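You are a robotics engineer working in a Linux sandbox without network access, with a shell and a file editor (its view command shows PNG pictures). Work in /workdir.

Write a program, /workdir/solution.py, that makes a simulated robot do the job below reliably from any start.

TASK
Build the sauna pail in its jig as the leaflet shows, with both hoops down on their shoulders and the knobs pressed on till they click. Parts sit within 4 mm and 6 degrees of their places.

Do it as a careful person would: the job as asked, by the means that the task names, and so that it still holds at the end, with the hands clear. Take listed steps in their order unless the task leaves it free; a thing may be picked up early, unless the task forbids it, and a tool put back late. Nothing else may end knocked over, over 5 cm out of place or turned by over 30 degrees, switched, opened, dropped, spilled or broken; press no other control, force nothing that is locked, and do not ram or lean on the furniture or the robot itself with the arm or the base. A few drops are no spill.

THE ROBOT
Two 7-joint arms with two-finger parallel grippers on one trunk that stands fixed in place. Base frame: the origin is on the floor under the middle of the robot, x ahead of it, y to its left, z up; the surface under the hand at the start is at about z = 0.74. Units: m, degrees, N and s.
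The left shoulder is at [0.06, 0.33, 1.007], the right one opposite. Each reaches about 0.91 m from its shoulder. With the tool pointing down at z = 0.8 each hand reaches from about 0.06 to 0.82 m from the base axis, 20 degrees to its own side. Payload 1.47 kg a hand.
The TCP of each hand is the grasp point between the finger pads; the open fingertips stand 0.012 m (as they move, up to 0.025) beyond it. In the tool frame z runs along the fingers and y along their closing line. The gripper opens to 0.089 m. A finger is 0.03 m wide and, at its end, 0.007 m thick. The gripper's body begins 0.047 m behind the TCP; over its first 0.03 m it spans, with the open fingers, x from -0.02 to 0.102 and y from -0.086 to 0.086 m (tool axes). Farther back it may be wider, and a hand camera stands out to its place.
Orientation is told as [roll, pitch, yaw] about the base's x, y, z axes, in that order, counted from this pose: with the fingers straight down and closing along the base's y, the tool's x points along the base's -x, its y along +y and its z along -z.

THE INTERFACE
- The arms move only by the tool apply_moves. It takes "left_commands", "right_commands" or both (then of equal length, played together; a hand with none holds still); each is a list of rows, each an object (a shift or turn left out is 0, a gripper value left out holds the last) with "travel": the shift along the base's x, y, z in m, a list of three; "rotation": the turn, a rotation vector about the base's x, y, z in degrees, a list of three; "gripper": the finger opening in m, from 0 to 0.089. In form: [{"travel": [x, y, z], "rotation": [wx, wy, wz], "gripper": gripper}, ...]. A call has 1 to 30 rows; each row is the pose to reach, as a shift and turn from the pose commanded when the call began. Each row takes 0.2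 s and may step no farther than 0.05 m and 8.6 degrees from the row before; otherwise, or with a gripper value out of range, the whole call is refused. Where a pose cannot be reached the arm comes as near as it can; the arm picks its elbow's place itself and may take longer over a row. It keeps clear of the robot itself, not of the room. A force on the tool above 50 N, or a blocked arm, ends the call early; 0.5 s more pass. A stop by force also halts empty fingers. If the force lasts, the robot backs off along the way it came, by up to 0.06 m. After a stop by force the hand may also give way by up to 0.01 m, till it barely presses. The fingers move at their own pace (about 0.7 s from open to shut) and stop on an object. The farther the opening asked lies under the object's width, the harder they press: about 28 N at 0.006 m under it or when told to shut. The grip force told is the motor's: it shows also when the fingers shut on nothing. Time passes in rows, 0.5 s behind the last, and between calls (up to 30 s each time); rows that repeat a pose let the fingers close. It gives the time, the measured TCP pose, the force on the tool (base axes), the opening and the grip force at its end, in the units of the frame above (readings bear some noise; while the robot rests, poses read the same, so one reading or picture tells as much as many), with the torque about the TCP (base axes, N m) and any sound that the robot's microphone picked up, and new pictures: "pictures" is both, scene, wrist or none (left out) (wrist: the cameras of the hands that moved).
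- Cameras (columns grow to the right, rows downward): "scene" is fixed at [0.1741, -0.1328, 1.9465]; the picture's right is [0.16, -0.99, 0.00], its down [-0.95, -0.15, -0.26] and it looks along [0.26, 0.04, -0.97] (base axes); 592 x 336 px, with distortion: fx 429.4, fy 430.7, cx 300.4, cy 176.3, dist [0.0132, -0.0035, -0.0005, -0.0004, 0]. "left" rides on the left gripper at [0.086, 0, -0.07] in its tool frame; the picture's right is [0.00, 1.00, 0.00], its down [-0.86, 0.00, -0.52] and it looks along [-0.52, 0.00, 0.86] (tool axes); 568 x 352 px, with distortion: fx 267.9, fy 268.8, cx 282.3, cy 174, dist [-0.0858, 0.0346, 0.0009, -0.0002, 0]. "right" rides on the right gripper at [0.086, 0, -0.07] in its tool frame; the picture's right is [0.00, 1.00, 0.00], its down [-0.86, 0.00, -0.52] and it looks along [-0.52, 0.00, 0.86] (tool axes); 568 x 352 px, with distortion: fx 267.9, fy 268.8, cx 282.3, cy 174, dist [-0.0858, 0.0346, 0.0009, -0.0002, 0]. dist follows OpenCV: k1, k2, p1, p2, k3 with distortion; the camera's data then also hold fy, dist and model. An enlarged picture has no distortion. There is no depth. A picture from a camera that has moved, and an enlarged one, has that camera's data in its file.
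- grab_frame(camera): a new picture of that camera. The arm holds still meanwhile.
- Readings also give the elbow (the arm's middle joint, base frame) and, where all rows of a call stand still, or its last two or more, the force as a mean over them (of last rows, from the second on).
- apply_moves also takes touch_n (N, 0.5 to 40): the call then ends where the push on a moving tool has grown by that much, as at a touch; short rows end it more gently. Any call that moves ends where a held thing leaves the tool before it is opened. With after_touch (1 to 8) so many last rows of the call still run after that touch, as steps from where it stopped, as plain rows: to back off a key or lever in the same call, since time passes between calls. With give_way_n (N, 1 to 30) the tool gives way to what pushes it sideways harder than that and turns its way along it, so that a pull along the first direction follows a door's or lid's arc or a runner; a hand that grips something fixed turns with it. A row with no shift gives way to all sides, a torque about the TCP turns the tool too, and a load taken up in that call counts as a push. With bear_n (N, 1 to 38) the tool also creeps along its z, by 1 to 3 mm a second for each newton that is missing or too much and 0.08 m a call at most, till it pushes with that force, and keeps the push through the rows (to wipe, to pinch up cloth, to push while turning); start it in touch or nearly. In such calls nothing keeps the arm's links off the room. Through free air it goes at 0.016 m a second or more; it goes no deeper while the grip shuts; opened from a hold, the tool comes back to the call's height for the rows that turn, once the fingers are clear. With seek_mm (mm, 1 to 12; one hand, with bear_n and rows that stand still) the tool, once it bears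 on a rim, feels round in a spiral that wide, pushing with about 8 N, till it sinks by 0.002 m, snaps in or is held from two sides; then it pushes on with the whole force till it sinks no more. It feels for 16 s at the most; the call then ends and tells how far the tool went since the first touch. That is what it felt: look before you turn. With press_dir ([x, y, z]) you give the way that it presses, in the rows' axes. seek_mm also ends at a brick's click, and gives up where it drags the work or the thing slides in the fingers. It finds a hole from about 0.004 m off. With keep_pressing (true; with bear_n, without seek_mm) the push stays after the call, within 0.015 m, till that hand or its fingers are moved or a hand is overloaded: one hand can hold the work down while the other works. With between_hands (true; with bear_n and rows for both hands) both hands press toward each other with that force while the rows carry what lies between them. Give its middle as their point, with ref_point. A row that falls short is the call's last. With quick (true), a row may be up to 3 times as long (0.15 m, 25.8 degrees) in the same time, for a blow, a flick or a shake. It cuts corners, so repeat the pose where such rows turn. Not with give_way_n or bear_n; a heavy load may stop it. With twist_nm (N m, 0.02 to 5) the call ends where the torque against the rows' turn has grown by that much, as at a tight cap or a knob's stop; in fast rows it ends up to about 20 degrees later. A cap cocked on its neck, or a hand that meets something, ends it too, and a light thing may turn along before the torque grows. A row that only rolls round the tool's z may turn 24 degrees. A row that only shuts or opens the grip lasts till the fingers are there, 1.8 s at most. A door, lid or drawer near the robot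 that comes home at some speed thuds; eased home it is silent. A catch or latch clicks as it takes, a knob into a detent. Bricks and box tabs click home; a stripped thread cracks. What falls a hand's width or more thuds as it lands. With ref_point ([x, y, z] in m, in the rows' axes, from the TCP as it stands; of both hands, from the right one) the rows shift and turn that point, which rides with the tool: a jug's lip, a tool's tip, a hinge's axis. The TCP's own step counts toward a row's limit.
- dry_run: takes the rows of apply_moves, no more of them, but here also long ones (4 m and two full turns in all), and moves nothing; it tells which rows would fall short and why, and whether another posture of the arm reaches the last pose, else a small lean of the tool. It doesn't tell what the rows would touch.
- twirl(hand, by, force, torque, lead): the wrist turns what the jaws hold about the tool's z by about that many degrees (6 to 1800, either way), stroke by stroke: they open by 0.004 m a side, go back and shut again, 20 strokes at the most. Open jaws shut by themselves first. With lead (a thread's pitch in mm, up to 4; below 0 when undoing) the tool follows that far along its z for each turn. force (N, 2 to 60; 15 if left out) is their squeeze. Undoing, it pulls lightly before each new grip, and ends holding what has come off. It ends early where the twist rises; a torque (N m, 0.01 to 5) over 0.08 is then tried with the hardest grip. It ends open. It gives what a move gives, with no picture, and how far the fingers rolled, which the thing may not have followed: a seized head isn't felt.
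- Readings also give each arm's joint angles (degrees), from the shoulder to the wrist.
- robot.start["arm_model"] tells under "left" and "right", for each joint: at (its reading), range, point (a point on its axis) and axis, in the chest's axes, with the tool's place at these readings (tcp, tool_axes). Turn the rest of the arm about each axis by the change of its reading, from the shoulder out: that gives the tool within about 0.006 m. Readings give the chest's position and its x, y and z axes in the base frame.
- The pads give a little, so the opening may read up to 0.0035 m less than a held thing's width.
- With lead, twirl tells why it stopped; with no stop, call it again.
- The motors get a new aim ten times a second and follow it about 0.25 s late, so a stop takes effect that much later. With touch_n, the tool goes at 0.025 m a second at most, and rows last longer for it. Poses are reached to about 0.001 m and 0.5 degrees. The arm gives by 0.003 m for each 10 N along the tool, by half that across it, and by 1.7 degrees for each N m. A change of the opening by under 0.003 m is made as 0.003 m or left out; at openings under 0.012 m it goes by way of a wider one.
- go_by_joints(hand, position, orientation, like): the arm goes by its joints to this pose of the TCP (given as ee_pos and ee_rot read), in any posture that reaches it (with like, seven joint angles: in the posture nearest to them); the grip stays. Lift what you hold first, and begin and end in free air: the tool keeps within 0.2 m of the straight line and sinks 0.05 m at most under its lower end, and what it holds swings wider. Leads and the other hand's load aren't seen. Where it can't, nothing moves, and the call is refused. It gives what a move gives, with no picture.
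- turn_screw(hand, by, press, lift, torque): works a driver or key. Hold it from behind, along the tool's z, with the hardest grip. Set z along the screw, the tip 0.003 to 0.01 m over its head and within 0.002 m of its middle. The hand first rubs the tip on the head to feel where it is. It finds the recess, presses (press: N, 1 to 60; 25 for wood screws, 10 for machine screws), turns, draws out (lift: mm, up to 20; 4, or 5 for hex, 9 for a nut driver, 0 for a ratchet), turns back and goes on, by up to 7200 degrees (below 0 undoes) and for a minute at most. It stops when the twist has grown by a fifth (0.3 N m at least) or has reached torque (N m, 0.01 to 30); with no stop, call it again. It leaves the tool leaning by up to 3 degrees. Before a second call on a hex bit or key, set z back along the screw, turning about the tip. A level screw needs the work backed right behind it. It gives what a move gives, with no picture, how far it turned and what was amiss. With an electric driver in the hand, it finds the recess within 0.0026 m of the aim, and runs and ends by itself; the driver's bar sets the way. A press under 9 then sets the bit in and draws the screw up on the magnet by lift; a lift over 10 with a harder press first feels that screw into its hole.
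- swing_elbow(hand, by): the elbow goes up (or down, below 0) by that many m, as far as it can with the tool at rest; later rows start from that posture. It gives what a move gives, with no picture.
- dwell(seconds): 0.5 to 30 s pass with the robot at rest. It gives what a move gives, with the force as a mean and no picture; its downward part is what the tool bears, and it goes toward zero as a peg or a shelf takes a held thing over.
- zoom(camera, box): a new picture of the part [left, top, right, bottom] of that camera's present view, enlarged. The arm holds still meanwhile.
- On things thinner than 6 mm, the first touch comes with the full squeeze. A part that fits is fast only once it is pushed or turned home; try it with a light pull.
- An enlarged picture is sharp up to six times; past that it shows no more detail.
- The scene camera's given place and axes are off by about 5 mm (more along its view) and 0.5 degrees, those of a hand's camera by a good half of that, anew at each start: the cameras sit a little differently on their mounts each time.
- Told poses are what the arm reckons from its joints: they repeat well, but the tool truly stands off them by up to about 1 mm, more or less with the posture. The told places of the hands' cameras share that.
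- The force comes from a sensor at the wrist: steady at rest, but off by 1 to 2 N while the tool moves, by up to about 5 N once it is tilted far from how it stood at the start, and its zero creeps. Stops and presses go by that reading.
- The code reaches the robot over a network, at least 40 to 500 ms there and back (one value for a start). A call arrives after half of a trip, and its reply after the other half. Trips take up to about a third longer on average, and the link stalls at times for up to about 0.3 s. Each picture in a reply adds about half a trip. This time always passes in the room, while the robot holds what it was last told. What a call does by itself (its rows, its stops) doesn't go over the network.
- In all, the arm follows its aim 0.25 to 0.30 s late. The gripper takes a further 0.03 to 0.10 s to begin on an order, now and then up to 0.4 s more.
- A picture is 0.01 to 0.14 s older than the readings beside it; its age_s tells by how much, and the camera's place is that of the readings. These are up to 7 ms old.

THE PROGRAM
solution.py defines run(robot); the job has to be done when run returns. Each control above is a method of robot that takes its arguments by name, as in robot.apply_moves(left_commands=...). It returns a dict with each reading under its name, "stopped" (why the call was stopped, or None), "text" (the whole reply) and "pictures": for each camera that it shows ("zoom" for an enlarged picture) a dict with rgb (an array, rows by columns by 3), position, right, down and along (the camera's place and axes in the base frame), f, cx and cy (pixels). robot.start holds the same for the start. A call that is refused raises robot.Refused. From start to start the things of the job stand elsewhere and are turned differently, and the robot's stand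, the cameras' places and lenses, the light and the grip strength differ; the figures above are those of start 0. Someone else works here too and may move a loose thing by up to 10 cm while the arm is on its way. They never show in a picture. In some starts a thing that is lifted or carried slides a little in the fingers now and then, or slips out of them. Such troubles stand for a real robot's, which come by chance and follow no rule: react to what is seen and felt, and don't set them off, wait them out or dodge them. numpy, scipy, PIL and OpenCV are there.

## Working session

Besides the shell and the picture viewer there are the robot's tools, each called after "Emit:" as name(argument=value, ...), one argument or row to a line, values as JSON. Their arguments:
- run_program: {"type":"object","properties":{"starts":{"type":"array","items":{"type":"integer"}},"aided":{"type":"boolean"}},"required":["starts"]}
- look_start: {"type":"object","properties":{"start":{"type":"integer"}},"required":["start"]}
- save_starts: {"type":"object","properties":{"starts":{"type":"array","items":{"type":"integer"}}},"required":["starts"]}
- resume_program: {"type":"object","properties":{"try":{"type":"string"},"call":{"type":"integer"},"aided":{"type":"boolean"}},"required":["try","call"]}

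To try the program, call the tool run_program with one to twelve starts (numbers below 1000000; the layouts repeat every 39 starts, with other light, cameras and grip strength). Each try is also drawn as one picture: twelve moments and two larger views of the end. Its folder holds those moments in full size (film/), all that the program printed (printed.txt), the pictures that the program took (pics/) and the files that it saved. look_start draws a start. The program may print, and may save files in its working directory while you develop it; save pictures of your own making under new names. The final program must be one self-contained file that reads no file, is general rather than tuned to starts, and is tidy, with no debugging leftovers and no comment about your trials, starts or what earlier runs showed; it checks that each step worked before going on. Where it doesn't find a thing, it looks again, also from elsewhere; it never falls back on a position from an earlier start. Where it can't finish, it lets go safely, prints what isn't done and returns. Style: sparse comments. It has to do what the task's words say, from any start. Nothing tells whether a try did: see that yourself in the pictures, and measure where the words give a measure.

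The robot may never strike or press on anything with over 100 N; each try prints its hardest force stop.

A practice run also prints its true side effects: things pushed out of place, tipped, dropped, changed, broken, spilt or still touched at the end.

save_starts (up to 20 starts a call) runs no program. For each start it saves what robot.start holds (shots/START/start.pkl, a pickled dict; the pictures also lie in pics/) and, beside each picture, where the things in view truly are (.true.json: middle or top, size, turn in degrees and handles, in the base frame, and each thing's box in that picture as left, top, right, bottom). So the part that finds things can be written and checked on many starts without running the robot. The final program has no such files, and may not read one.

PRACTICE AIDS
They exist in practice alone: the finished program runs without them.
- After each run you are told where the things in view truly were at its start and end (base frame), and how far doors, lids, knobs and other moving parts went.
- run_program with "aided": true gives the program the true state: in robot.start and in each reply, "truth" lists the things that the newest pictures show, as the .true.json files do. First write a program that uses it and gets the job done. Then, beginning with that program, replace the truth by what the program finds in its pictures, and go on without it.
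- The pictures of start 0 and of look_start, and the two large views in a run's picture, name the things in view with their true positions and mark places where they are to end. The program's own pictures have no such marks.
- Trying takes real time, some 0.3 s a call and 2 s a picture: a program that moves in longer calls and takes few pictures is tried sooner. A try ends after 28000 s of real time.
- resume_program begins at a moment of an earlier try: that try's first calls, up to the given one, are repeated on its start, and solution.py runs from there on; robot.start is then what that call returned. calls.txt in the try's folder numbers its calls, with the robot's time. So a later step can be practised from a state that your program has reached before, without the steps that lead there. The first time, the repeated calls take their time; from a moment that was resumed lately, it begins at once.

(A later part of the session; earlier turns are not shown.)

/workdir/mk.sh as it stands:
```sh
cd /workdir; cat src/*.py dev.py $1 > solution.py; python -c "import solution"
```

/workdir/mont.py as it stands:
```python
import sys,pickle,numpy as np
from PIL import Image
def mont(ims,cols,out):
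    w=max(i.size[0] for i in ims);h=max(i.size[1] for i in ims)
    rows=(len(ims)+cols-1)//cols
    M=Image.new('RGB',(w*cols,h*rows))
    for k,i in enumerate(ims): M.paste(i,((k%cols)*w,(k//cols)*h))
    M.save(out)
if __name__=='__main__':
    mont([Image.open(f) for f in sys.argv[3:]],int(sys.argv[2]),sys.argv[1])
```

```bash
cd /workdir && cat src/d_view.py; cat c4.py c6.py c7.py tx.py ed.py
```

```text
# ---------------------------------------------------------------- pictures

class Camera:
    """What is learnt about a camera: how it truly sits against its told place, and where that is on the tool."""

    def __init__(self, name):
        self.name, self.offset, self.mounts, self.swatches = name, np.eye(4), [], []
        self.f = self.c = self.dist = self.size = None

    @property
    def mount(self):
        mean = np.mean(self.mounts[:40], 0)
        return pose(mean[:3, 3], Rotation.from_matrix(mean[:3, :3]).as_matrix())

    @property
    def felt(self):
        """The tint of the table's felt, the bluest thing on it."""
        swatches = np.concatenate(self.swatches)
        blue = swatches[:, 1] - swatches[:, 0]
        return np.median(swatches[blue > np.percentile(blue, 62)], 0)

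    def raw_pixels(self, tool, points):
        p = put(inv(tool @ self.mount @ self.offset), points)
        xy = np.clip(p[:, :2] / np.maximum(p[:, 2:], 0.02), -1.3, 1.3)
        r2 = (xy * xy).sum(1, keepdims=True)
        return xy * (1 + self.dist[0] * r2 + self.dist[1] * r2 * r2) * self.f + self.c


class View:
    """A picture without distortion, with its camera's pose."""

    def __init__(self, picture, camera, tool, opening):
        self.camera = camera
        self.f = np.array([picture['f'], picture.get('fy', picture['f'])])
        self.c = np.array([picture['cx'], picture['cy']])
        self.rgb = np.ascontiguousarray(picture['rgb'])
        self.size = np.array(self.rgb.shape[1::-1])
        if 'dist' in picture:
            camera.f, camera.c, camera.dist, camera.size = self.f, self.c, np.array(picture['dist'], float), self.size
            K = np.array([[self.f[0], 0, self.c[0]], [0, self.f[1], self.c[1]], [0, 0, 1]])
            self.rgb = cv2.undistort(self.rgb, K, camera.dist)
        axes = np.array([picture['right'], picture['down'], picture['along']], float).T
        self.told = pose(picture['position'], Rotation.from_matrix(axes).as_matrix())
        camera.mounts.append(inv(tool) @ self.told)
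        self.tone = np.sqrt(cv2.GaussianBlur(self.rgb.astype(np.float32), (0, 0), 0.7) + 12)
        self.blind = np.zeros(self.rgb.shape[:2], np.uint8)
        for piece in gripper(opening).pieces[:6]:
            uv = self.project(put(self.tool, piece.reshape(-1, 3)), self.told)
            cv2.fillConvexPoly(self.blind, cv2.convexHull(np.clip(uv, -9999, 9999).astype(np.int32)), 1)
        self.blind = cv2.dilate(self.blind, np.ones((3, 3)), iterations=int(self.f[0] / 130)) > 0
        if 'dist' in picture and len(camera.swatches) < 10:
            v, u, _, seen = self.pixels(grid((0.3, 0.75), (-0.55, 0.55), TABLE, 0.01).reshape(-1, 3))
            camera.swatches.append(tints(self.rgb[v[seen], u[seen]]))
        self.patches, self.staged = {}, []
        self.label = self.depth = self.gains = None

    def odds(self):
        return colour_odds(cv2.GaussianBlur(self.rgb.astype(np.float32), (0, 0), 0.6), self.camera.felt)

    def felt(self):
        return (self.odds[FELT] > 128) & (self.rgb.max(-1) < 245)

    @property
    def T(self):
        return self.told @ self.camera.offset

    @property
    def tool(self):
        return self.told @ inv(self.camera.mount)

    def local(self, points):
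        return put(inv(self.T), points)

    def project(self, points, T=None):
        p = put(inv(self.T if T is None else T), points)
        return p[..., :2] / np.maximum(p[..., 2:], 1e-3) * self.f + self.c

    def inside(self, uv, border=2):
        return ((uv >= border) & (uv <= self.size - 1 - border)).all(-1)

    def pixels(self, points):
        """Row, column and depth of the points, and which of them are in sight."""
        p = self.local(points)
        uv = p[:, :2] / np.maximum(p[:, 2:], 1e-3) * self.f + self.c
        u, v = np.clip(np.rint(uv), 0, self.size - 1).astype(int).T
        return v, u, p[:, 2], self.inside(uv) & ~self.blind[v, u]

    def rays(self, low, high):
        """The rays, at depth one, through a window of pixels."""
        x, y = (((np.arange(low[i], high[i]) - self.c[i]) / self.f[i]).astype(np.float32) for i in (0, 1))
        return x[None, :], y[:, None]

    def patch(self, thing):
        """The window that a thing covers, and its depth there."""
        key = thing.kind, thing.T.tobytes(), self.camera.offset.tobytes()
        if key not in self.patches:
            T = inv(self.T) @ thing.T
            windows = []
            for piece, planes in zip(thing.solid.pieces, thing.solid.planes):
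                p = put(T, piece.reshape(-1, 3))
                uv = p[:, :2] / np.maximum(p[:, 2:], 0.01) * self.f + self.c
                low, high = np.maximum(uv.min(0), 0).astype(int), np.minimum(uv.max(0) + 2, self.size).astype(int)
                if (high > low).all():
                    windows.append((low, high, (planes @ inv(T)).astype(np.float32)))
            first = np.min([w[0] for w in windows] or [(0, 0)], 0)
            last = np.max([w[1] for w in windows] or [(0, 0)], 0)
            depth = np.full((last - first)[::-1], np.inf, np.float32)
            for low, high, planes in windows:
                x, y = self.rays(low, high)
                a, b, c, d = planes.T[:, :, None, None]
                rate = a * x + b * y + c
                cut = -d / np.where(rate == 0, np.float32(1e-12), rate)
                enter, leave = np.where(rate < 0, cut, 0).max(0), np.where(rate >= 0, cut, np.inf).min(0)
                part = depth[window(low - first, high - first)]
                np.minimum(part, np.where(enter < leave, enter, np.inf), out=part)
            if len(self.patches) > 80:
                self.patches.clear()
            self.patches[key] = window(first, last), depth
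        return self.patches[key]

    def stage(self, things):
        """Works out which of these things each pixel should show, and at what depth."""
        self.staged = list(things)
        self.label = np.full(self.blind.shape, -1, np.int8)
        self.depth = np.full(self.blind.shape, np.inf, np.float32)
        for index, thing in enumerate(self.staged):
            where, depth = self.patch(thing)
            self.label[where][depth < self.depth[where]] = index
            np.minimum(self.depth[where], depth, out=self.depth[where])
        return self

    def area(self, thing):
        """The pixels that lie well within a staged thing."""
        return (cv2.erode(np.uint8(self.label == self.staged.index(thing)), None) > 0) & ~self.blind

    def gain(self, thing):
        """The evidence for a thing that isn't staged, summed over the area that it would show; and that area."""
        where, depth = self.patch(thing)
        seen = (depth < self.depth[where]) & ~self.blind[where]
        alike = np.array([other.solid.colour == thing.solid.colour for other in self.staged] + [False])
        gains, behind = self.gains[thing.solid.colour][where][seen], alike[self.label[where][seen]]
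        area = (depth[seen] / self.f[0]) ** 2
        return np.where(behind, np.minimum(gains, 0), gains) @ area, area[~behind].sum()

    def shows(self, thing, points, slack=3 * MM):
        """Which of a thing's points no other staged thing hides."""
        v, u, depth, seen = self.pixels(points)
        own = self.staged.index(thing) if thing in self.staged else -2
        return seen & ((self.label[v, u] == own) | (self.depth[v, u] > depth - slack))


def grid(xs, ys, z, step):
    x, y = np.meshgrid(np.arange(*xs, step), np.arange(*ys, step), indexing='ij')
    return np.stack([x, y, np.full_like(x, z)], -1)


def window(low, high):
    return slice(low[1], high[1]), slice(low[0], high[0])


def sample(image, uv):
    uv = uv.astype(np.float32)
    return cv2.remap(image, uv[..., 0], uv[..., 1], cv2.INTER_LINEAR, borderMode=cv2.BORDER_REPLICATE)


def thinned(index, most):
    return index[np.linspace(0, len(index) - 1, min(len(index), most)).astype(int)]


def visible_edges(thing, view, most=120):
    """Indices of the edge points in sight, and which of them lie on the outline."""
    solid = thing.solid
    eye = put(inv(thing.T), view.T[:3, 3])
    sight = unit(eye - solid.edge)
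    a, b = (solid.n1 * sight).sum(1), (solid.n2 * sight).sum(1)
    outline = a * b <= 0
    index = np.flatnonzero(outline | (solid.sharp & (a > 0.15) & (b > 0.15)))
    index = thinned(index[view.shows(thing, put(thing.T, solid.edge[index]))], 2 * most)
    lifted = solid.edge[index] + 0.4 * MM * unit(solid.n1[index] + solid.n2[index])
    index = thinned(index[~solid.hides(eye, lifted)], most)
    return index, outline[index]


def match_edges(thing, view, index, outline, reach):
    """For each edge point the likeliest edge in the picture within reach (m): its pixel, normal and merit."""
    solid, R = thing.solid, thing.T[:3, :3]
    points = put(thing.T, solid.edge[index])
    uv = view.project(points)
    along = unit(view.project(points + MM * solid.tangent[index] @ R.T) - uv)
    normal = along[:, ::-1] * [1, -1]
    out = view.project(points + MM * (solid.n1[index] + solid.n2[index]) @ R.T) - uv
    normal *= np.where((normal * out).sum(1) < 0, -1, 1)[:, None]
    span = float(np.clip(reach * view.f[0] / np.median(view.local(points)[:, 2]), 1.6, 30))
    steps = np.arange(-np.ceil(span) - 3, np.ceil(span) + 3.1, 0.5)
    line = uv[:, None] + steps[:, None] * normal[:, None]
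    tone = sum(sample(view.tone, line + s * along[:, None]) for s in (-1.2, 0, 1.2)) / 3
    slope = np.linalg.norm(tone[:, 2:] - tone[:, :-2], axis=2)
    before, here, after = slope[:, :-2], slope[:, 1:-1], slope[:, 2:]
    steps, line = steps[2:-2], line[:, 2:-2]
    merit = here ** 2 / (here ** 2 + 0.45 ** 2) * ((here >= before) & (here > after)) * view.inside(line)
    within, beyond = (sample(view.odds[solid.sheen], line + s * normal[:, None]) / 255 for s in (-1.8, 2.5))
    merit *= (0.15 + 0.85 * within) * np.where(outline[:, None], 1 - 0.45 * beyond, 0.3 + 0.4 * beyond)
    best = (merit * np.exp(-0.5 * (steps / (0.7 * span)) ** 2) * (np.abs(steps) <= span + 0.5)).argmax(1)
    pick = np.arange(len(index)), best
    bend = np.minimum(before[pick] - 2 * here[pick] + after[pick], -1e-6)
    offset = steps[best] + np.clip(0.25 * (before[pick] - after[pick]) / bend, -0.25, 0.25)
    return uv + offset[:, None] * normal, normal, merit[pick] * (best > 0)


def nudge(x):
    return pose(x[:3], turn(np.degrees(x[3:])))


def refine(things, views, leeway, reaches=(4, 2, 1), frame=None, cameras=(), most=120):
    """Moves the things as one until their edges meet the pictures', and tells how well they do.

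    The leeway is how far they may well be off along (mm) and about (degrees) the frame's axes.
    The cameras named have their offsets fitted too.
    """
    frame = pose(things[0].middle) if frame is None else frame
    starts, offsets = [inv(frame) @ thing.T for thing in things], [camera.offset for camera in cameras]
    leeway = np.r_[leeway, np.tile([4, 4, 4, 0.5, 0.5, 0.5], len(cameras))]
    stiffness = (np.maximum(leeway, 1e-3) * np.tile([MM] * 3 + [np.pi / 180] * 3, 1 + len(cameras))) ** -2.0
    x, quality = np.zeros(len(leeway)), 0.0
    for reach in reaches:
        matches = []
        for view, thing in itertools.product(views, things):
            index, outline = visible_edges(thing, view, most)
            if len(index) >= 6:
                matches.append((view, thing, index, *match_edges(thing, view, index, outline, reach * MM)))
        for _ in range(3 * bool(matches)):
            H, g, fits = np.diag(stiffness), -stiffness * x, []
            for view, thing, index, uv, normal, merit in matches:
                points = put(thing.T, thing.solid.edge[index])
                p = view.local(points)
                scale = view.f[0] / p[:, 2]
                miss = ((p[:, :2] / p[:, 2:] * view.f + view.c - uv) * normal).sum(1) / scale
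                slope = np.c_[normal, -(normal * p[:, :2]).sum(1) / p[:, 2]]
                lever = (points - frame[:3, 3]) @ frame[:3, :3] - x[:3]
                push = slope @ view.T[:3, :3].T @ frame[:3, :3]
                J = np.zeros((len(p), len(x)))
                J[:, :6] = np.c_[push, np.cross(lever, push)]
                if view.camera in cameras:
                    k = 6 + 6 * cameras.index(view.camera)
                    J[:, k:k + 6] = -np.c_[slope, np.cross(p, slope)]
                noise = np.hypot(0.4 / scale, 0.25 * MM)
                weight = merit / (1 + (miss / np.maximum(noise, 0.35 * reach * MM)) ** 2) / noise ** 2 * 0.3
                H, g = H + (J.T * weight) @ J, g - J.T @ (weight * miss)
                fits.append(merit * np.exp(-0.5 * (miss / (1.5 * noise)) ** 2))
            x, quality = x + np.linalg.solve(H, g), np.concatenate(fits).mean()
            for thing, start in zip(things, starts):
                thing.T = frame @ nudge(x[:6]) @ start
            for k, (camera, offset) in enumerate(zip(cameras, offsets)):
                camera.offset = offset @ nudge(x[6 + 6 * k:12 + 6 * k])
    return quality
from geo import *
np.set_printoptions(suppress=True,precision=2,linewidth=150)
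def state(r,n):
    D=pickle.load(open(f'runs/{r}/marks.pkl','rb'));st=D['marks'][n];S=Scene()
    def f(ts):
        out=[]
        for k,T,q,c in ts: t=Thing(k,T);t.quality,t.cover=q,c;out.append(t)
        return out
    S.fixtures,S.built,S.loose,S.outline=f(st['fixtures']),f(st['built']),f(st['loose']),st['outline']
    b=Builder.__new__(Builder);b.scene=S
    return S,{h:Arm(D['start'],h) for h in HANDS},b
if __name__=='__main__':
    S,A,b=state('023_start122',475)
    k,T=b.places()[len(S.built)]
    st,th,pk,pl=Planner(A,S).choose([t for t in S.loose if t.kind==k],[T])
    print(pk.q,pk.loaded[1],pk.loaded[0][-1][:3,3]);print(pl.q,pl.loaded[1]);print([c[:3,3] for c in pl.loaded[0]],pl.tool[:3,2])
    print(A['right'].forward(np.linspace(pk.loaded[1],pl.loaded[1],11))[0][:,:3,3])
from c4 import *
def top(S,extra=(),half=0.33,k=900):
    c=S.jig[:3,3];im=np.full((int(2*half*k*0.85),int(2*half*k),3),200,np.uint8)
    P=lambda p:np.int32(np.c_[(c[1]+half-p[:,1])*k,(c[0]+half-p[:,0])*k])
    col={PALE:(235,215,150),RED:(170,70,30),BROWN:(140,100,60),DARK:(60,30,20),PAPER:(250,250,250)}
    for t in sorted(S.things,key=lambda t:put(t.T,t.solid.corners)[:,2].max()):
        for p in t.solid.pieces:
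            h=cv2.convexHull(P(put(t.T,p.reshape(-1,3))));cv2.fillConvexPoly(im,h,col[t.solid.colour]);cv2.polylines(im,[h],True,(0,0,0))
    for sol,T in extra:
        for p in sol.pieces: cv2.polylines(im,[cv2.convexHull(P(put(T,p.reshape(-1,3))))],True,(0,0,255))
    return Image.fromarray(im)
def last(r): return max(pickle.load(open(f'runs/{r}/marks.pkl','rb'))['marks'])
if __name__=='__main__':
    ims=[]
    for s in (179,180,182,186):
        r=f'024_start{s}';S,A,b=state(r,last(r));ims.append(top(S))
        for t in S.loose:
            if t.kind=='short': print(s,S.jig[:3,3],t.middle,t.T[:3,:3].T.round(2).tolist())
    mont(ims,2,'v/a.png')
from c6 import *
def why(S,arms,t,spot,final=False,most=40):
    P=Planner(arms,S);n=0
    for h in HANDS:
        for g in GRASPS[t.kind]:
            if final and not g.final: continue
            for T in alike(t.kind,spot)[::1 if t.kind=='bar' else 4]:
                tool=T@g.T
                if tool[2,2]>-0.42: continue
                q,ok=arms[h].postures(tool);q=q[0]
                if not ok[0] and not final: continue
                low=lowest(tool,gripper(g.width))-S.table
                rooms={o.kind+str(i):round(min(Obstacles(S,[o]).room(gripper(w),[tool]) for w in (g.opening,g.width)),2) for i,o in enumerate(S.things) if o is not t}
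                v=Visit(h,g,T,q,0);p=P.passable(v,t)
                n+=1
                if n<most: print(h,'tilt',round(180-tilt(tool)),'w',round(g.width/MM),'z',round(g.T[2,3]/MM),q[[3,5,6]].round(),'low',round(low/MM,1),'apart',round(P.apart(h,tool),3),dict(sorted(((k,float(v)) for k,v in rooms.items() if v<1),key=lambda a:a[1])[:3]),p,bool(v.empty),bool(v.loaded))
if __name__=='__main__':
    r=sys.argv[1];S,A,b=state(r,int(sys.argv[2]))
    why(S,A,*[(t,t.T) for t in S.loose if t.kind in STAVES and tilt(t.T)>10][0])
import pickle,sys,glob,re
D=pickle.load(open(glob.glob(f'/workdir/runs/{sys.argv[1]}/marks.pkl')[0],'rb'))
for n,k,a,t in D['texts']:
    if int(sys.argv[2])<=n<=int(sys.argv[3]):
        h='left' if 'left_commands' in a or a.get('hand')=='left' else 'right' if 'right_commands' in a or a.get('hand')=='right' else (sys.argv[4] if len(sys.argv)>4 else 'left')
        rows=a.get(h+'_commands',[])
        s=' | '.join(l.replace(h+'_','') for l in t.splitlines() if (l.startswith(h) and 'joint' not in l and 'elbow' not in l) or not l.startswith(('left','right','chest','clock')))
        print(n,k,h,len(rows),[round(x*1000,1) for x in rows[-1]['travel']] if rows else '',{x:y for x,y in a.items() if 'comm' not in x and x not in('like','hand','position','orientation')},s[:int(sys.argv[5]) if len(sys.argv)>5 else 330])
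def sub(f,a,b,n=1):
    f='/workdir/src/'+f if not f.startswith('/') else f
    s=open(f).read();assert s.count(a)>=1,(f,a);open(f,'w').write(s.replace(a,b) if n==0 else s.replace(a,b,n))
```

```bash
cd /workdir && sh mk.sh; ls runs | tail -30; ls runs/024_start182 | head; ls runs/024_start182/pics | wc -l; ls runs/024_start182/pics | head -5; du -sh runs/024_start182; df -h /workdir | tail -1; cat geo.py devlib.py c3.py | head -120
```

```text
021_start48
021_start53
022_start54
022_start58
022_start59
022_start60
022_start61
022_start82
022_start86
022_start92
023_start117
023_start118
023_start119
023_start122
023_start127
023_start128
023_start129
023_start130
023_start133
023_start134
023_start135
023_start140
024_start156
024_start167
024_start173
024_start179
024_start180
024_start182
024_start186
025_start180
calls.txt
dev.txt
film.png
marks.pkl
n001_pick.jpg
n002_held.jpg
n003_target.jpg
n004_placed.jpg
n005_pick.jpg
n006_held.jpg
0
12M	runs/024_start182
/dev/vda        252G  2.2G   79G   3% /
import glob,pickle,json,time,sys,os
for f in sorted(glob.glob('/workdir/src/*.py')): exec(compile(open(f).read(),f,'exec'))
from PIL import Image
from mont import mont
def draw(view,things,k=2,box=None):
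    im=cv2.resize(view.rgb,None,fx=k,fy=k,interpolation=cv2.INTER_CUBIC)
    if view.label is None: view.stage(things)
    for t in things:
        i,o=visible_edges(t,view,1500)
        if len(i)==0: continue
        uv=(view.project(put(t.T,t.solid.edge[i]))+0.5)*k-0.5
        for p,q in zip(uv,o): cv2.circle(im,(int(p[0]*16),int(p[1]*16)),int(5*k+3),(0,255,0) if q else (0,120,255),-1,cv2.LINE_AA,4)
    return Image.fromarray(im)
def tool(l,h): return pose(l['st'][h+'_ee_pos'],Rotation.from_euler('xyz',l['st'][h+'_ee_rot'],degrees=True).as_matrix()@DOWN)
def load(f,tags=None):
    L=[l for l in pickle.load(open(f,'rb')) if l['cam']!='scene' and (tags is None or l['tag'] in tags)]
    C={h:Camera(h) for h in HANDS}
    V=[]
    for l in L:
        v=View(l['pic'],C[l['cam']],tool(l,l['cam']),l['st'][l['cam']+'_grip_width']);v.tag=l['tag'];V.append(v)
    return L,V,C
def truth(s):
    T={}
    for c in ('scene','left','right'):
        for t in json.load(open(f'/workdir/shots/{s%39}/pics/000_{c}.true.json'))['things']: T[(t['name'],tuple(t['centre']))]=t
    return list(T.values())
KIND={'short pale stave':'short','tall brown stave':'tall','wide copper hoop':'wide','narrow copper hoop':'narrow','pail handle bar':'bar','handle knob':'knob'}
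def tthing(t):
    k=KIND[t['name']];S=SOLIDS[k]
    return Thing(k,pose([*t['centre'][:2],0.74],rz(t['yaw']))@pose([-S.middle[0],0,0]))
def restore(l):
    st=l['state'];S=Scene();C={h:Camera(h) for h in HANDS}
    def f(ts):
        out=[]
        for k,T,q,c in ts: t=Thing(k,T);t.quality,t.cover=q,c;out.append(t)
        return out
    S.fixtures,S.built,S.loose,S.outline=f(st['fixtures']),f(st['built']),f(st['loose']),st['outline']
    for h,c in C.items(): c.__dict__.update(st['cams'][h]);c.mounts=list(c.mounts);c.swatches=list(c.swatches)
    v=View(l['pic'],C[l['cam']],tool(l,l['cam']),l['st'][l['cam']+'_grip_width'])
    return S,v,(f(st['held'])[0] if st['held'] else None)
def log(r): return pickle.load(open(glob.glob(f'/workdir/runs/{r}*/log.pkl')[0],'rb'))
import pickle
def look(eye,target,yaw=None):
    eye=np.array(eye,float);a=unit(np.array(target)-eye)
    h=np.array([np.cos(np.radians(yaw)),np.sin(np.radians(yaw)),0]) if yaw is not None else a
    r=np.cross([0,0,1],h);r=unit(r-a*(r@a))
    return pose(eye,np.array([r,np.cross(a,r),a]).T)@inv(MOUNT)
class D:
    def __init__(s,robot):
        s.r=robot;s.last=robot.start;s.log=[];s.arm={h:Arm(robot.start,h) for h in HANDS}
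    def pose(s,h): return pose(s.last[h+'_ee_pos'],Rotation.from_euler('xyz',s.last[h+'_ee_rot'],degrees=True).as_matrix()@DOWN)
    def go(s,h,T,sw=(0,20,-20,40,-40)):
        for w in sw:
            q,ok=s.arm[h].postures(T,w)
            if ok[0]: break
        else: print('no ik',h,T[:3,3]);return False
        try: s.last=s.r.go_by_joints(hand=h,position=T[:3,3].tolist(),orientation=Rotation.from_matrix(T[:3,:3]@DOWN).as_euler('xyz',degrees=True).tolist(),like=q[0].tolist())
        except s.r.Refused as e: print('refused',h,T[:3,3],e); return False
        print('go',h,q[0].round(),s.last[h+'_joint angles'],s.last['clock'],s.last['stopped'])
        return True
    def move(s,h,T,grip=None,step=0.03,deg=7,hold=0,**kw):
        A=s.pose(h)
        d=T[:3,3]-A[:3,3]; w=rotvec(T[:3,:3]@A[:3,:3].T)
        n=int(max(1,np.ceil(np.linalg.norm(d)/step),np.ceil(np.linalg.norm(w)/deg)))
        if n+hold>30:
            s.move(h,blend(A,T,.5),grip,step,deg); return s.move(h,T,grip,step,deg,hold,**kw)
        rows=[dict(travel=(d*min(i,n)/n).tolist(),rotation=(w*min(i,n)/n).tolist()) for i in range(1,n+1+hold)]
        if grip is not None:
            for r in rows: r['gripper']=grip
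        s.last=s.r.apply_moves(**{h+'_commands':rows},**kw)
        if s.last['stopped']: print('stopped',s.last['stopped'])
        return s.last
    def grip(s,h,w):
        s.last=s.r.apply_moves(**{h+'_commands':[dict(gripper=w)]}); return s.last
    def keep(s,c,tag,r,key):
        s.log.append(dict(tag=tag,cam=c,pic=r['pictures'][key],st={k:v for k,v in s.last.items() if k not in('pictures','truth','text')},truth=r.get('truth'))); return r['pictures'][key]
    def shot(s,c,tag=''): return s.keep(c,tag,s.r.grab_frame(camera=c),c)
    def zoom(s,c,k,at=(284,176),tag=''):
        w,h=284/k,176/k; u=min(max(at[0],w),568-w);v=min(max(at[1],h),352-h)
        return s.keep(c,tag,s.r.zoom(camera=c,box=[int(u-w),int(v-h),int(u+w),int(v+h)]),'zoom')
    def px(s,h,X):
        c=put(inv(s.pose(h)@MOUNT),X); x=c[:2]/c[2]; r2=x@x
        return x*(1-0.0858*r2+0.0346*r2*r2)*268+[282.3,174]
    def save(s): pickle.dump(s.log,open('log.pkl','wb'))
from geo import *
def first_survey(r):
    L=log(r)
    if r.startswith('009'):
        _,V,C=load(f'runs/{r}/log.pkl',('over','survey','jig'))
        return [v for v in V if v.tag=='over'],[v for v in V if v.tag=='survey'],[v for v in V if v.tag=='jig'],C
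    C={h:Camera(h) for h in HANDS};V=[]
    for l in L:
        if l['state']: break
        V.append(View(l['pic'],C[l['cam']],tool(l,l['cam']),l['st'][l['cam']+'_grip_width']));V[-1].z='dist' not in l['pic']
    k=[i for i,v in enumerate(V) if v.z][0]-1
    return V[:k],[v for v in V[k:] if not v.z],[v for v in V[k:] if v.z],C
def fixtures(r):
    ov,sv,jv,C=first_survey(r);S=Scene();cams=list(C.values())
    assert S.find_jig(ov)
    S.fit_jig(jv,(6,4,3),cams,0);S.find_table(sv);S.find_racks(sv);S.find_heading(jv);S.find_leaflet(sv)
    lf=inv(S.jig)@S.fixtures[-1].T
    print(r,len(sv),'yaw',round(heading(S.jig[:,0]),1),[(((inv(S.jig)@r.T)[:2,3]/MM).round().tolist(),round(float(heading(r.T[:,0])))) for r in S.fixtures[3:-1]],'leaf',(lf[:2,3]/MM).round(),round(heading(lf[:,0])),np.round(S.outline,2).ravel())
    return S,sv,jv,C
RUNS=[os.path.basename(p) for p in sorted(glob.glob('runs/009*')+glob.glob('runs/02[12]*'))]
if __name__=='__main__':
    for r in RUNS[int(sys.argv[1])::2]: fixtures(r)ls: cannot access 'runs/024_start182/pics': No such file or directory
ls: cannot access 'runs/024_start182/pics': No such file or directory
```

```bash
cd /workdir && python c6.py; cat t8.py; cat st.py
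```

```text
179 [ 0.48 -0.18  0.74] [ 0.45 -0.3   0.75] [[-0.04, 0.03, 1.0], [-0.03, -1.0, 0.03], [1.0, -0.03, 0.04]]
180 [ 0.48 -0.08  0.74] [ 0.56 -0.2   0.75] [[0.03, -0.0, 1.0], [-0.03, 1.0, 0.01], [-1.0, -0.03, 0.03]]
182 [ 0.58 -0.13  0.74] [ 0.7  -0.22  0.76] [[-0.96, -0.16, 0.23], [-0.22, -0.04, -0.97], [0.16, -0.99, 0.0]]
186 [0.43 0.02 0.74] [ 0.3  -0.1   0.75] [[0.03, 0.05, 1.0], [-0.13, 0.99, -0.04], [-0.99, -0.13, 0.03]]
exec(open('geo.py').read())
def scene_of(s):
    fx,lo,out,off=pickle.load(open(f'/tmp/scene{s}.pkl','rb'));S=Scene();S.outline=out
    S.fixtures=[Thing(k,T) for k,T in fx];S.loose=[Thing(k,T) for k,T in lo]
    for t in S.loose: t.quality=0.4
    return S
st=pickle.load(open('shots/3/start.pkl','rb'));arms={h:Arm(st,h) for h in HANDS}
def slot(S,k): return S.jig@pose(R=rz(90+k*PITCH))@pose([APOTHEM*MM,0,GROOVE_FLOOR*MM])
def sim(s):
    S=scene_of(s);print('start',s,S.jig[:2,3].round(2))
    steps=[('tall',0),('tall',7)]+[('short',k) for k in (13,8,12,9,11,10,1,6,2,5,3,4)]
    steps=[(k,slot(S,i)) for k,i in steps]+[(k,S.jig@pose([0,0,0.129])) for k in HOOPS]+[('bar',S.jig@pose([0,0,0.185],rz(90)))]+[('knob',S.jig@pose([0,y,0.199])) for y in (0.0694,-0.0694)]
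    out=[]
    for kind,goal in steps:
        for n in range(9):
            t0=time.time();P=Planner(arms,S)
            block=[t for t in S.loose if np.linalg.norm((t.skin()-S.jig[:3,3])[:,:2],axis=1).min()<0.092]
            r=P.choose(block,[]) if block else P.choose([t for t in S.loose if t.kind==kind],[goal])
            if not r: out.append(f'{kind} FAIL {time.time()-t0:.0f}s');break
            stops,t,a,b=r
            out.append(f'{kind[0]}{"B" if block else ""}{stops}{a.hand[0]}/t{tilt(t.T):.0f}/g{180-tilt(a.tool):.0f}/{a.cost:.0f},{b.cost:.0f}/{time.time()-t0:.0f}s')
            t.T=b.spot
            if stops==0:
                S.loose.remove(t);S.built.append(t)
                if kind in HOOPS: t.T=S.jig@pose([0,0,(10+SHOULDER[kind])*MM])
                break
    print(' '.join(out))
if __name__=='__main__':
    for s in sys.argv[1:]: sim(int(s))
import re,glob,sys,numpy as np
np.set_printoptions(suppress=True,precision=1,linewidth=200)
for f in sorted(glob.glob(f'runs/{sys.argv[1]}*/dev.txt')):
    H=[];miss=[];kind=None;n=0;stops=0;T=[]
    for l in open(f):
        m=re.search(r'(\w+) stops (\d)',l)
        if m: kind=m[1];stops=int(m[2]);n+=1
        v=lambda s:np.array(s.split(),float)
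        m=re.match(r'  held (\S+) (\d+) \[(.*?)\] \[(.*?)\]',l)
        if m and kind in('short','tall'): H.append((float(m[1]),*v(m[3]),*v(m[4])))
        m=re.match(r'  target (\S+) \[(.*?)\]',l)
        if m and kind in('short','tall') and not stops: T.append(v(m[2]))
        m=re.match(r'  lower True \[(.*?)\]',l)
        if m and kind in('short','tall') and v(m[1])[2]>9: miss.append(f'{n}{"r" if stops else ""}:{v(m[1])[2]-4:.0f}')
    if not H: continue
    H=np.array(H);big=[f'q{h[0]}/x{h[1]}z{h[3]}s{h[5]}' for h in H if abs(h[5])>1.2 or abs(h[3])>1.8 or abs(h[1])>1.8]
    print(f[5:-8],'slip' if 'left the tool' in open(f).read() else '','held x',np.median(H[:,1]).round(1),'tgt',np.abs(T).mean(0)[:2] if T else '',' '.join(big),'| miss',' '.join(miss))
```

View /workdir/v/a.png

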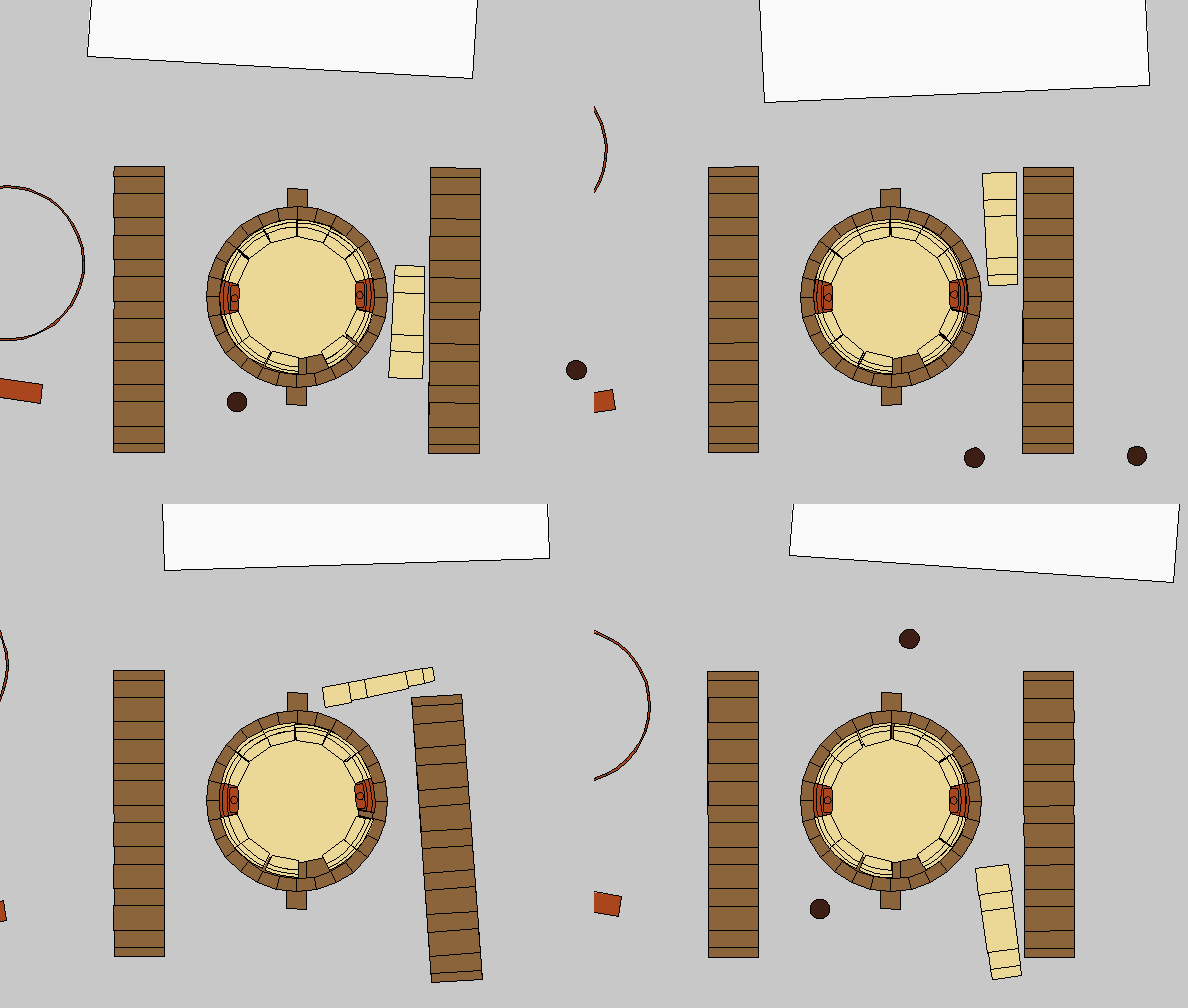

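```bash
cd /workdir && ls runs/024_start173 | grep -v '^n' ; grep -n '' runs/024_start173/dev.txt | cut -c1-220 | sed -n 1,140p
```

```text
calls.txt
dev.txt
film.png
marks.pkl
printed.txt
solution.py
1:@0 stock stock 0 built; missing [] [('short', [0.518, 0.243, 0.746], 94, 0.6, 2.98)]
2:@85  tall stops 0 right [ 0.599 -0.272  0.839] tilt 0 tool 0 0 w 0.009000000000000001 0.0 0.0 to [0.579 0.039 0.75 ]
3:  pick 0.75 3.02 [0.0004 0.9848]
4:  grip 0.0095 [-0.08  0.09 -0.07] [0.0005 0.2226]
5:Looking again: stopped in row 9 (right hand): the held thing left the tool; the commanded pose is now the measured one.
6:@98 stock stock 0 built; missing [] [('short', [0.519, 0.243, 0.746], 94, 0.55, 2.96), ('tall', [0.478, -0.336, 0.749], 88, 0.6, 3.02)]
7:@148  tall stops 0 left [0.748 0.203 0.839] tilt 0 tool 5 5 w 0.009000000000000001 0.0 0.0 to [0.579 0.039 0.75 ]
8:  pick 0.63 3.03 [0.0007 1.6236]
9:  grip 0.0095 [-0.45  0.21  0.42] [0.0008 0.4506]
10:  held 0.65 0 [-1.3  0.   0.5] [ 0.6 -0.5  0.1]
11:  target 0.79 [-0.1  0.6 -0. ]
12:  lower False [0.4 0.5 0.1]
13:  lower False [0.8 0.3 2.1]
14:  placed 0.55 [0.4 0.9 0.2] [-0.1  0.   0.1]
15:@177  tall stops 1 right [ 0.478 -0.336  0.749] tilt 88 tool 58 30 w 0.0362 2.0 0.3 to [0.527 0.145 0.75 ]
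16:  pick 0.78 3.04 [0.0015 0.5987]
17:  grip 0.036 [-0.39 -0.04 -0.1 ] [0.0007 0.4715]
18:  held 0.64 0 [-0.9 -0.   0.2] [ 0.2  0.7 -0.3]
19:  target 0.65 [-2.2  0.7  0. ]
20:  lower False [ 1.  -0.2 -0. ]
21:  lower True [-0.7 -0.1  5.9]
22:  lower False [-1.  -0.6  7.9]
23:@206  tall stops 0 left [0.52  0.145 0.85 ] tilt 0 tool 0 0 w 0.009000000000000001 0.0 0.0 to [ 0.58  -0.099  0.75 ]
24:  pick 0.57 1.95 [0.0021 3.6206]
25:  grip 0.0092 [-0.36  0.15 -0.02] [0.0002 0.3196]
26:  held 0.59 2 [-1.5  0.  -0. ] [ 0.6 -3.6  0. ]
27:  target 0.67 [-1.  -0.4 -0. ]
28:  lower False [ 0.  -1.2 -0.1]
29:  lower False [ 0.8 -0.1  1.9]
30:  placed 0.62 [-0.5  0.2 -0.1] [-0.   0.1 -0.2]
31:@237  short stops 0 left [0.473 0.016 0.802] tilt 0 tool 5 5 w 0.0116 0.0 4.0 to [0.609 0.032 0.75 ]
32:  pick 0.7 2.83 [0.0006 0.266 ]
33:  grip 0.0112 [-0.03  0.24  0.02] [0.0005 0.2108]
34:  held 0.71 0 [-0.6  0.1 -1.1] [ 0.5 -0.4 -0.1]
35:  target 0.7 [-0.3  0.1  0. ]
36:  lower False [-0.4 -0.4 -0.7]
37:  lower True [0.4 0.2 5.1]
38:  placed 0.42 [-0.4  0.4 -0.1] [-0.4  0.   0.1]
39:@267  short stops 0 right [0.41  0.022 0.802] tilt 0 tool 10 10 w 0.0116 0.0 2.7 to [ 0.61  -0.092  0.75 ]
40:  pick 0.63 2.29 [0.0015 0.3986]
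41:  grip 0.0112 [-0.07 -0.03  0.27] [0.0005 0.1574]
42:  held 0.65 0 [-0.5 -0.2 -1.3] [-0.6 -1.5  0.2]
43:  target 0.66 [ 0.4  0.8 -0. ]
44:  lower False [ 0.1  0.3 -0.3]
45:  lower True [0.2 0.8 3.2]
46:  placed 0.48 [ 0.5  0.5 -0.3] [-0.1  0.2  0.2]
47:@295  short stops 0 left [0.501 0.349 0.802] tilt 0 tool 2 2 w 0.0116 0.0 0.0 to [0.633 0.013 0.75 ]
48:  pick 0.66 2.96 [0.0009 0.4414]
49:  grip 0.0112 [-0.11  0.15 -0.14] [0.0008 0.5893]
50:  held 0.52 0 [-1.6  0.  -0.8] [ 0.3 -0.   0.1]
51:  target 0.74 [-0.3  0.3 -0. ]
52:  lower True [ 3.2 -2.8 93.4]
53:  held 0.39 2 [ 0.2  0.2 -0.8] [ 0.9 -8.4 -0.1]
54:  target 0.68 [-0.7  0.1 -0. ]
55:  lower False [-1.5 -0.2 -0.2]
56:  lower True [ 7.6  0.8 31.2]
57:  lower True [ 6.4  0.6 30.5]
58:  lower True [ 7.8  0.3 31.1]
59:  held 0.41 0 [-0.1 -0.2 -0.7] [-0.7 -2.1  0.6]
60:  target 0.61 [-0.6  0.2 -0. ]
61:  lower False [-0.5 -0.2 -0.2]
62:  lower True [ 1.1 -0.2  3.1]
63:  placed 0.31 [-0.6  0.7  0.3] [-1.7  0.2 -0.2]
64:@346  short stops 0 left [0.396 0.082 0.803] tilt 0 tool 2 2 w 0.0116 0.0 0.0 to [ 0.634 -0.073  0.75 ]
65:Looking again: something has turned up.
66:@349 stock dropping tall 0.03061297100122221 -3.0188752166992665
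67:stock 4 built; missing [] [('short', [0.518, 0.243, 0.746], 94, 0.62, 2.98), ('tall', [0.467, 0.019, 0.77], 102, 0.55, 2.91)]
68:@400  tall stops 2 right [0.467 0.019 0.77 ] tilt 102 tool 17 2 w 0.0356 0.2 0.0 to [ 0.591 -0.26   0.74 ]
69:  pick 0.73 3.03 [0.0007 0.4886]
70:  grip 0.0356 [-0.12  0.26  0.21] [0.0011 0.4541]
71:  lower True [ 5.7  0.2 -0.2]
72:@420  tall stops 1 right [ 0.521 -0.33   0.749] tilt 88 tool 46 42 w 0.0356 0.6 0.5 to [0.527 0.145 0.75 ]
73:  pick 0.8 3.04 [0.0014 1.1939]
74:  grip 0.0353 [-0.23  0.48  0.43] [0.0003 0.3552]
75:  held 0.59 0 [-0.1 -0.2  1.1] [ 0.2 -0.6  0.5]
76:  target 0.59 [-1.8  0.9  0. ]
77:  lower False [ 0.1 -0.4  0.3]
78:  lower True [-0.5  0.1 19.6]
79:  lower True [-1.1 -0.6 19.6]
80:  lower True [-0.2  0.2 19.2]
81:  held 0.57 0 [ 0.1  0.1 -0.4] [0.1 0.6 0.3]
82:  target 0.61 [-1.4  0.6  0. ]
83:  lower False [ 0.1 -0.4  0.7]
84:  lower True [ 0.1  0.6 19.7]
85:  lower True [-0.5  0.  19.9]
86:  lower True [ 0.1  0.2 21.7]
87:  held 0.57 0 [-0.3  0.   0.5] [0.2 0.1 0.2]
88:  target 0.63 [-1.   0.2  0. ]
89:  lower False [-0.4 -0.4  0.1]
90:  lower True [ 0.5  0.2 18.9]
91:Looking again: a stave would not go in.
92:  lower True [ 6.8 -0.2  0.1]
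93:@480 stock stock 4 built; missing [] [('short', [0.518, 0.243, 0.746], 94, 0.61, 2.97), ('tall', [0.521, -0.332, 0.749], 88, 0.61, 3.04)]
94:@530  tall stops 1 right [ 0.521 -0.332  0.749] tilt 88 tool 46 42 w 0.0356 0.6 0.5 to [0.526 0.145 0.75 ]
95:  pick 0.8 3.04 [0.0018 0.9847]
96:  grip 0.0353 [-0.32  0.49  0.75] [0.0003 0.3924]
97:  held 0.65 0 [-0.2 -0.  -0.1] [ 0.4  0.4 -0. ]
98:  target 0.64 [-1.9  0.7  0. ]
99:  lower False [-0.   0.9 -0.8]
100:  lower True [-0.4  0.1  6.1]
101:  lower False [-1.5 -1.   7.9]
102:@559  tall stops 0 left [0.52  0.145 0.85 ] tilt 0 tool 0 0 w 0.009000000000000001 0.0 0.0 to [0.579 0.039 0.75 ]
103:  pick 0.54 2.81 [0.0023 0.9531]
104:  grip 0.0095 [-0.69  0.46  0.  ] [0.001  0.1444]
105:  held 0.64 0 [-0.9  0.  -0.4] [ 0.6 -0.7  0.5]
106:  target 0.66 [-0.7  1.2 -0. ]
107:  lower False [-0.4 -0.8  0.2]
108:  lower True [-0. -0.  4.]
109:  placed 0.59 [-0.9  0.1 -0.2] [-0.2  0.3 -0.3]
110:@590  short stops 0 right [ 0.699 -0.053  0.802] tilt 0 tool 2 2 w 0.0116 0.0 0.0 to [ 0.634 -0.073  0.75 ]
111:  pick 0.76 2.98 [0.0008 1.3182]
112:  grip 0.0112 [0.04 0.58 0.16] [0.0005 0.1636]
113:  held 0.53 0 [ 0.   0.  -0.1] [-0.1 -0.1  0.4]
114:  target 0.7 [ 0.5 -0.1 -0. ]
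115:  lower False [ 1.   0.2 -0. ]
116:  lower True [0.  0.1 4. ]
117:  placed 0.39 [0.1 0.1 0. ] [0.1 0.2 0.3]
118:@620  short stops 0 left [ 0.479 -0.088  0.802] tilt 0 tool 2 2 w 0.0116 0.0 0.0 to [ 0.647 -0.015  0.75 ]
119:  pick 0.76 2.93 [0.0012 0.9262]
120:  grip 0.0112 [-0.66  0.34 -0.11] [0.0005 0.2903]
121:  held 0.49 0 [-1.4  0.1 -0.4] [-0.2  0.1  0.9]
122:  target 0.59 [-0.8 -0.   0. ]
123:  lower False [0.7 0.4 0.4]
124:  lower True [ 0.7 -0.9  4.5]
125:  placed 0.53 [-0.7 -0.3  0.5] [-0.   0.4  0.4]
126:@651  short stops 0 right [0.396 0.083 0.803] tilt 0 tool 2 2 w 0.0116 0.0 0.0 to [ 0.647 -0.045  0.75 ]
127:  pick 0.8 2.94 [0.0015 0.3537]
128:  grip 0.0112 [-0.01  0.73  0.04] [0.0015 0.3163]
129:  held 0.54 0 [-0.3 -0.2  0.6] [-0.6  0.   0.6]
130:  target 0.69 [ 0.5 -0.6 -0. ]
131:  lower False [ 0.2 -0.5  0.2]
132:  lower True [-0.7 -0.5  3.3]
133:  placed 0.44 [-0.1  0.1 -0. ] [ 0.   0.  -0.2]
134:@681  short stops 0 right [ 0.649 -0.133  0.802] tilt 0 tool 20 20 w 0.0116 0.1 1.0 to [0.55  0.032 0.75 ]
135:  pick 0.84 2.97 [0.0007 0.8691]
136:  grip 0.0112 [0.05 0.73 0.31] [0.0007 0.5363]
137:  held 0.39 0 [ 0.5 -0.3  0.9] [-0.1 -0.9 -0.7]
138:  target 0.75 [-1.  -0.7 -0. ]
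139:  lower False [-0.2 -0.6  0.2]
140:  lower True [ 0.1 -0.   6.3]
```

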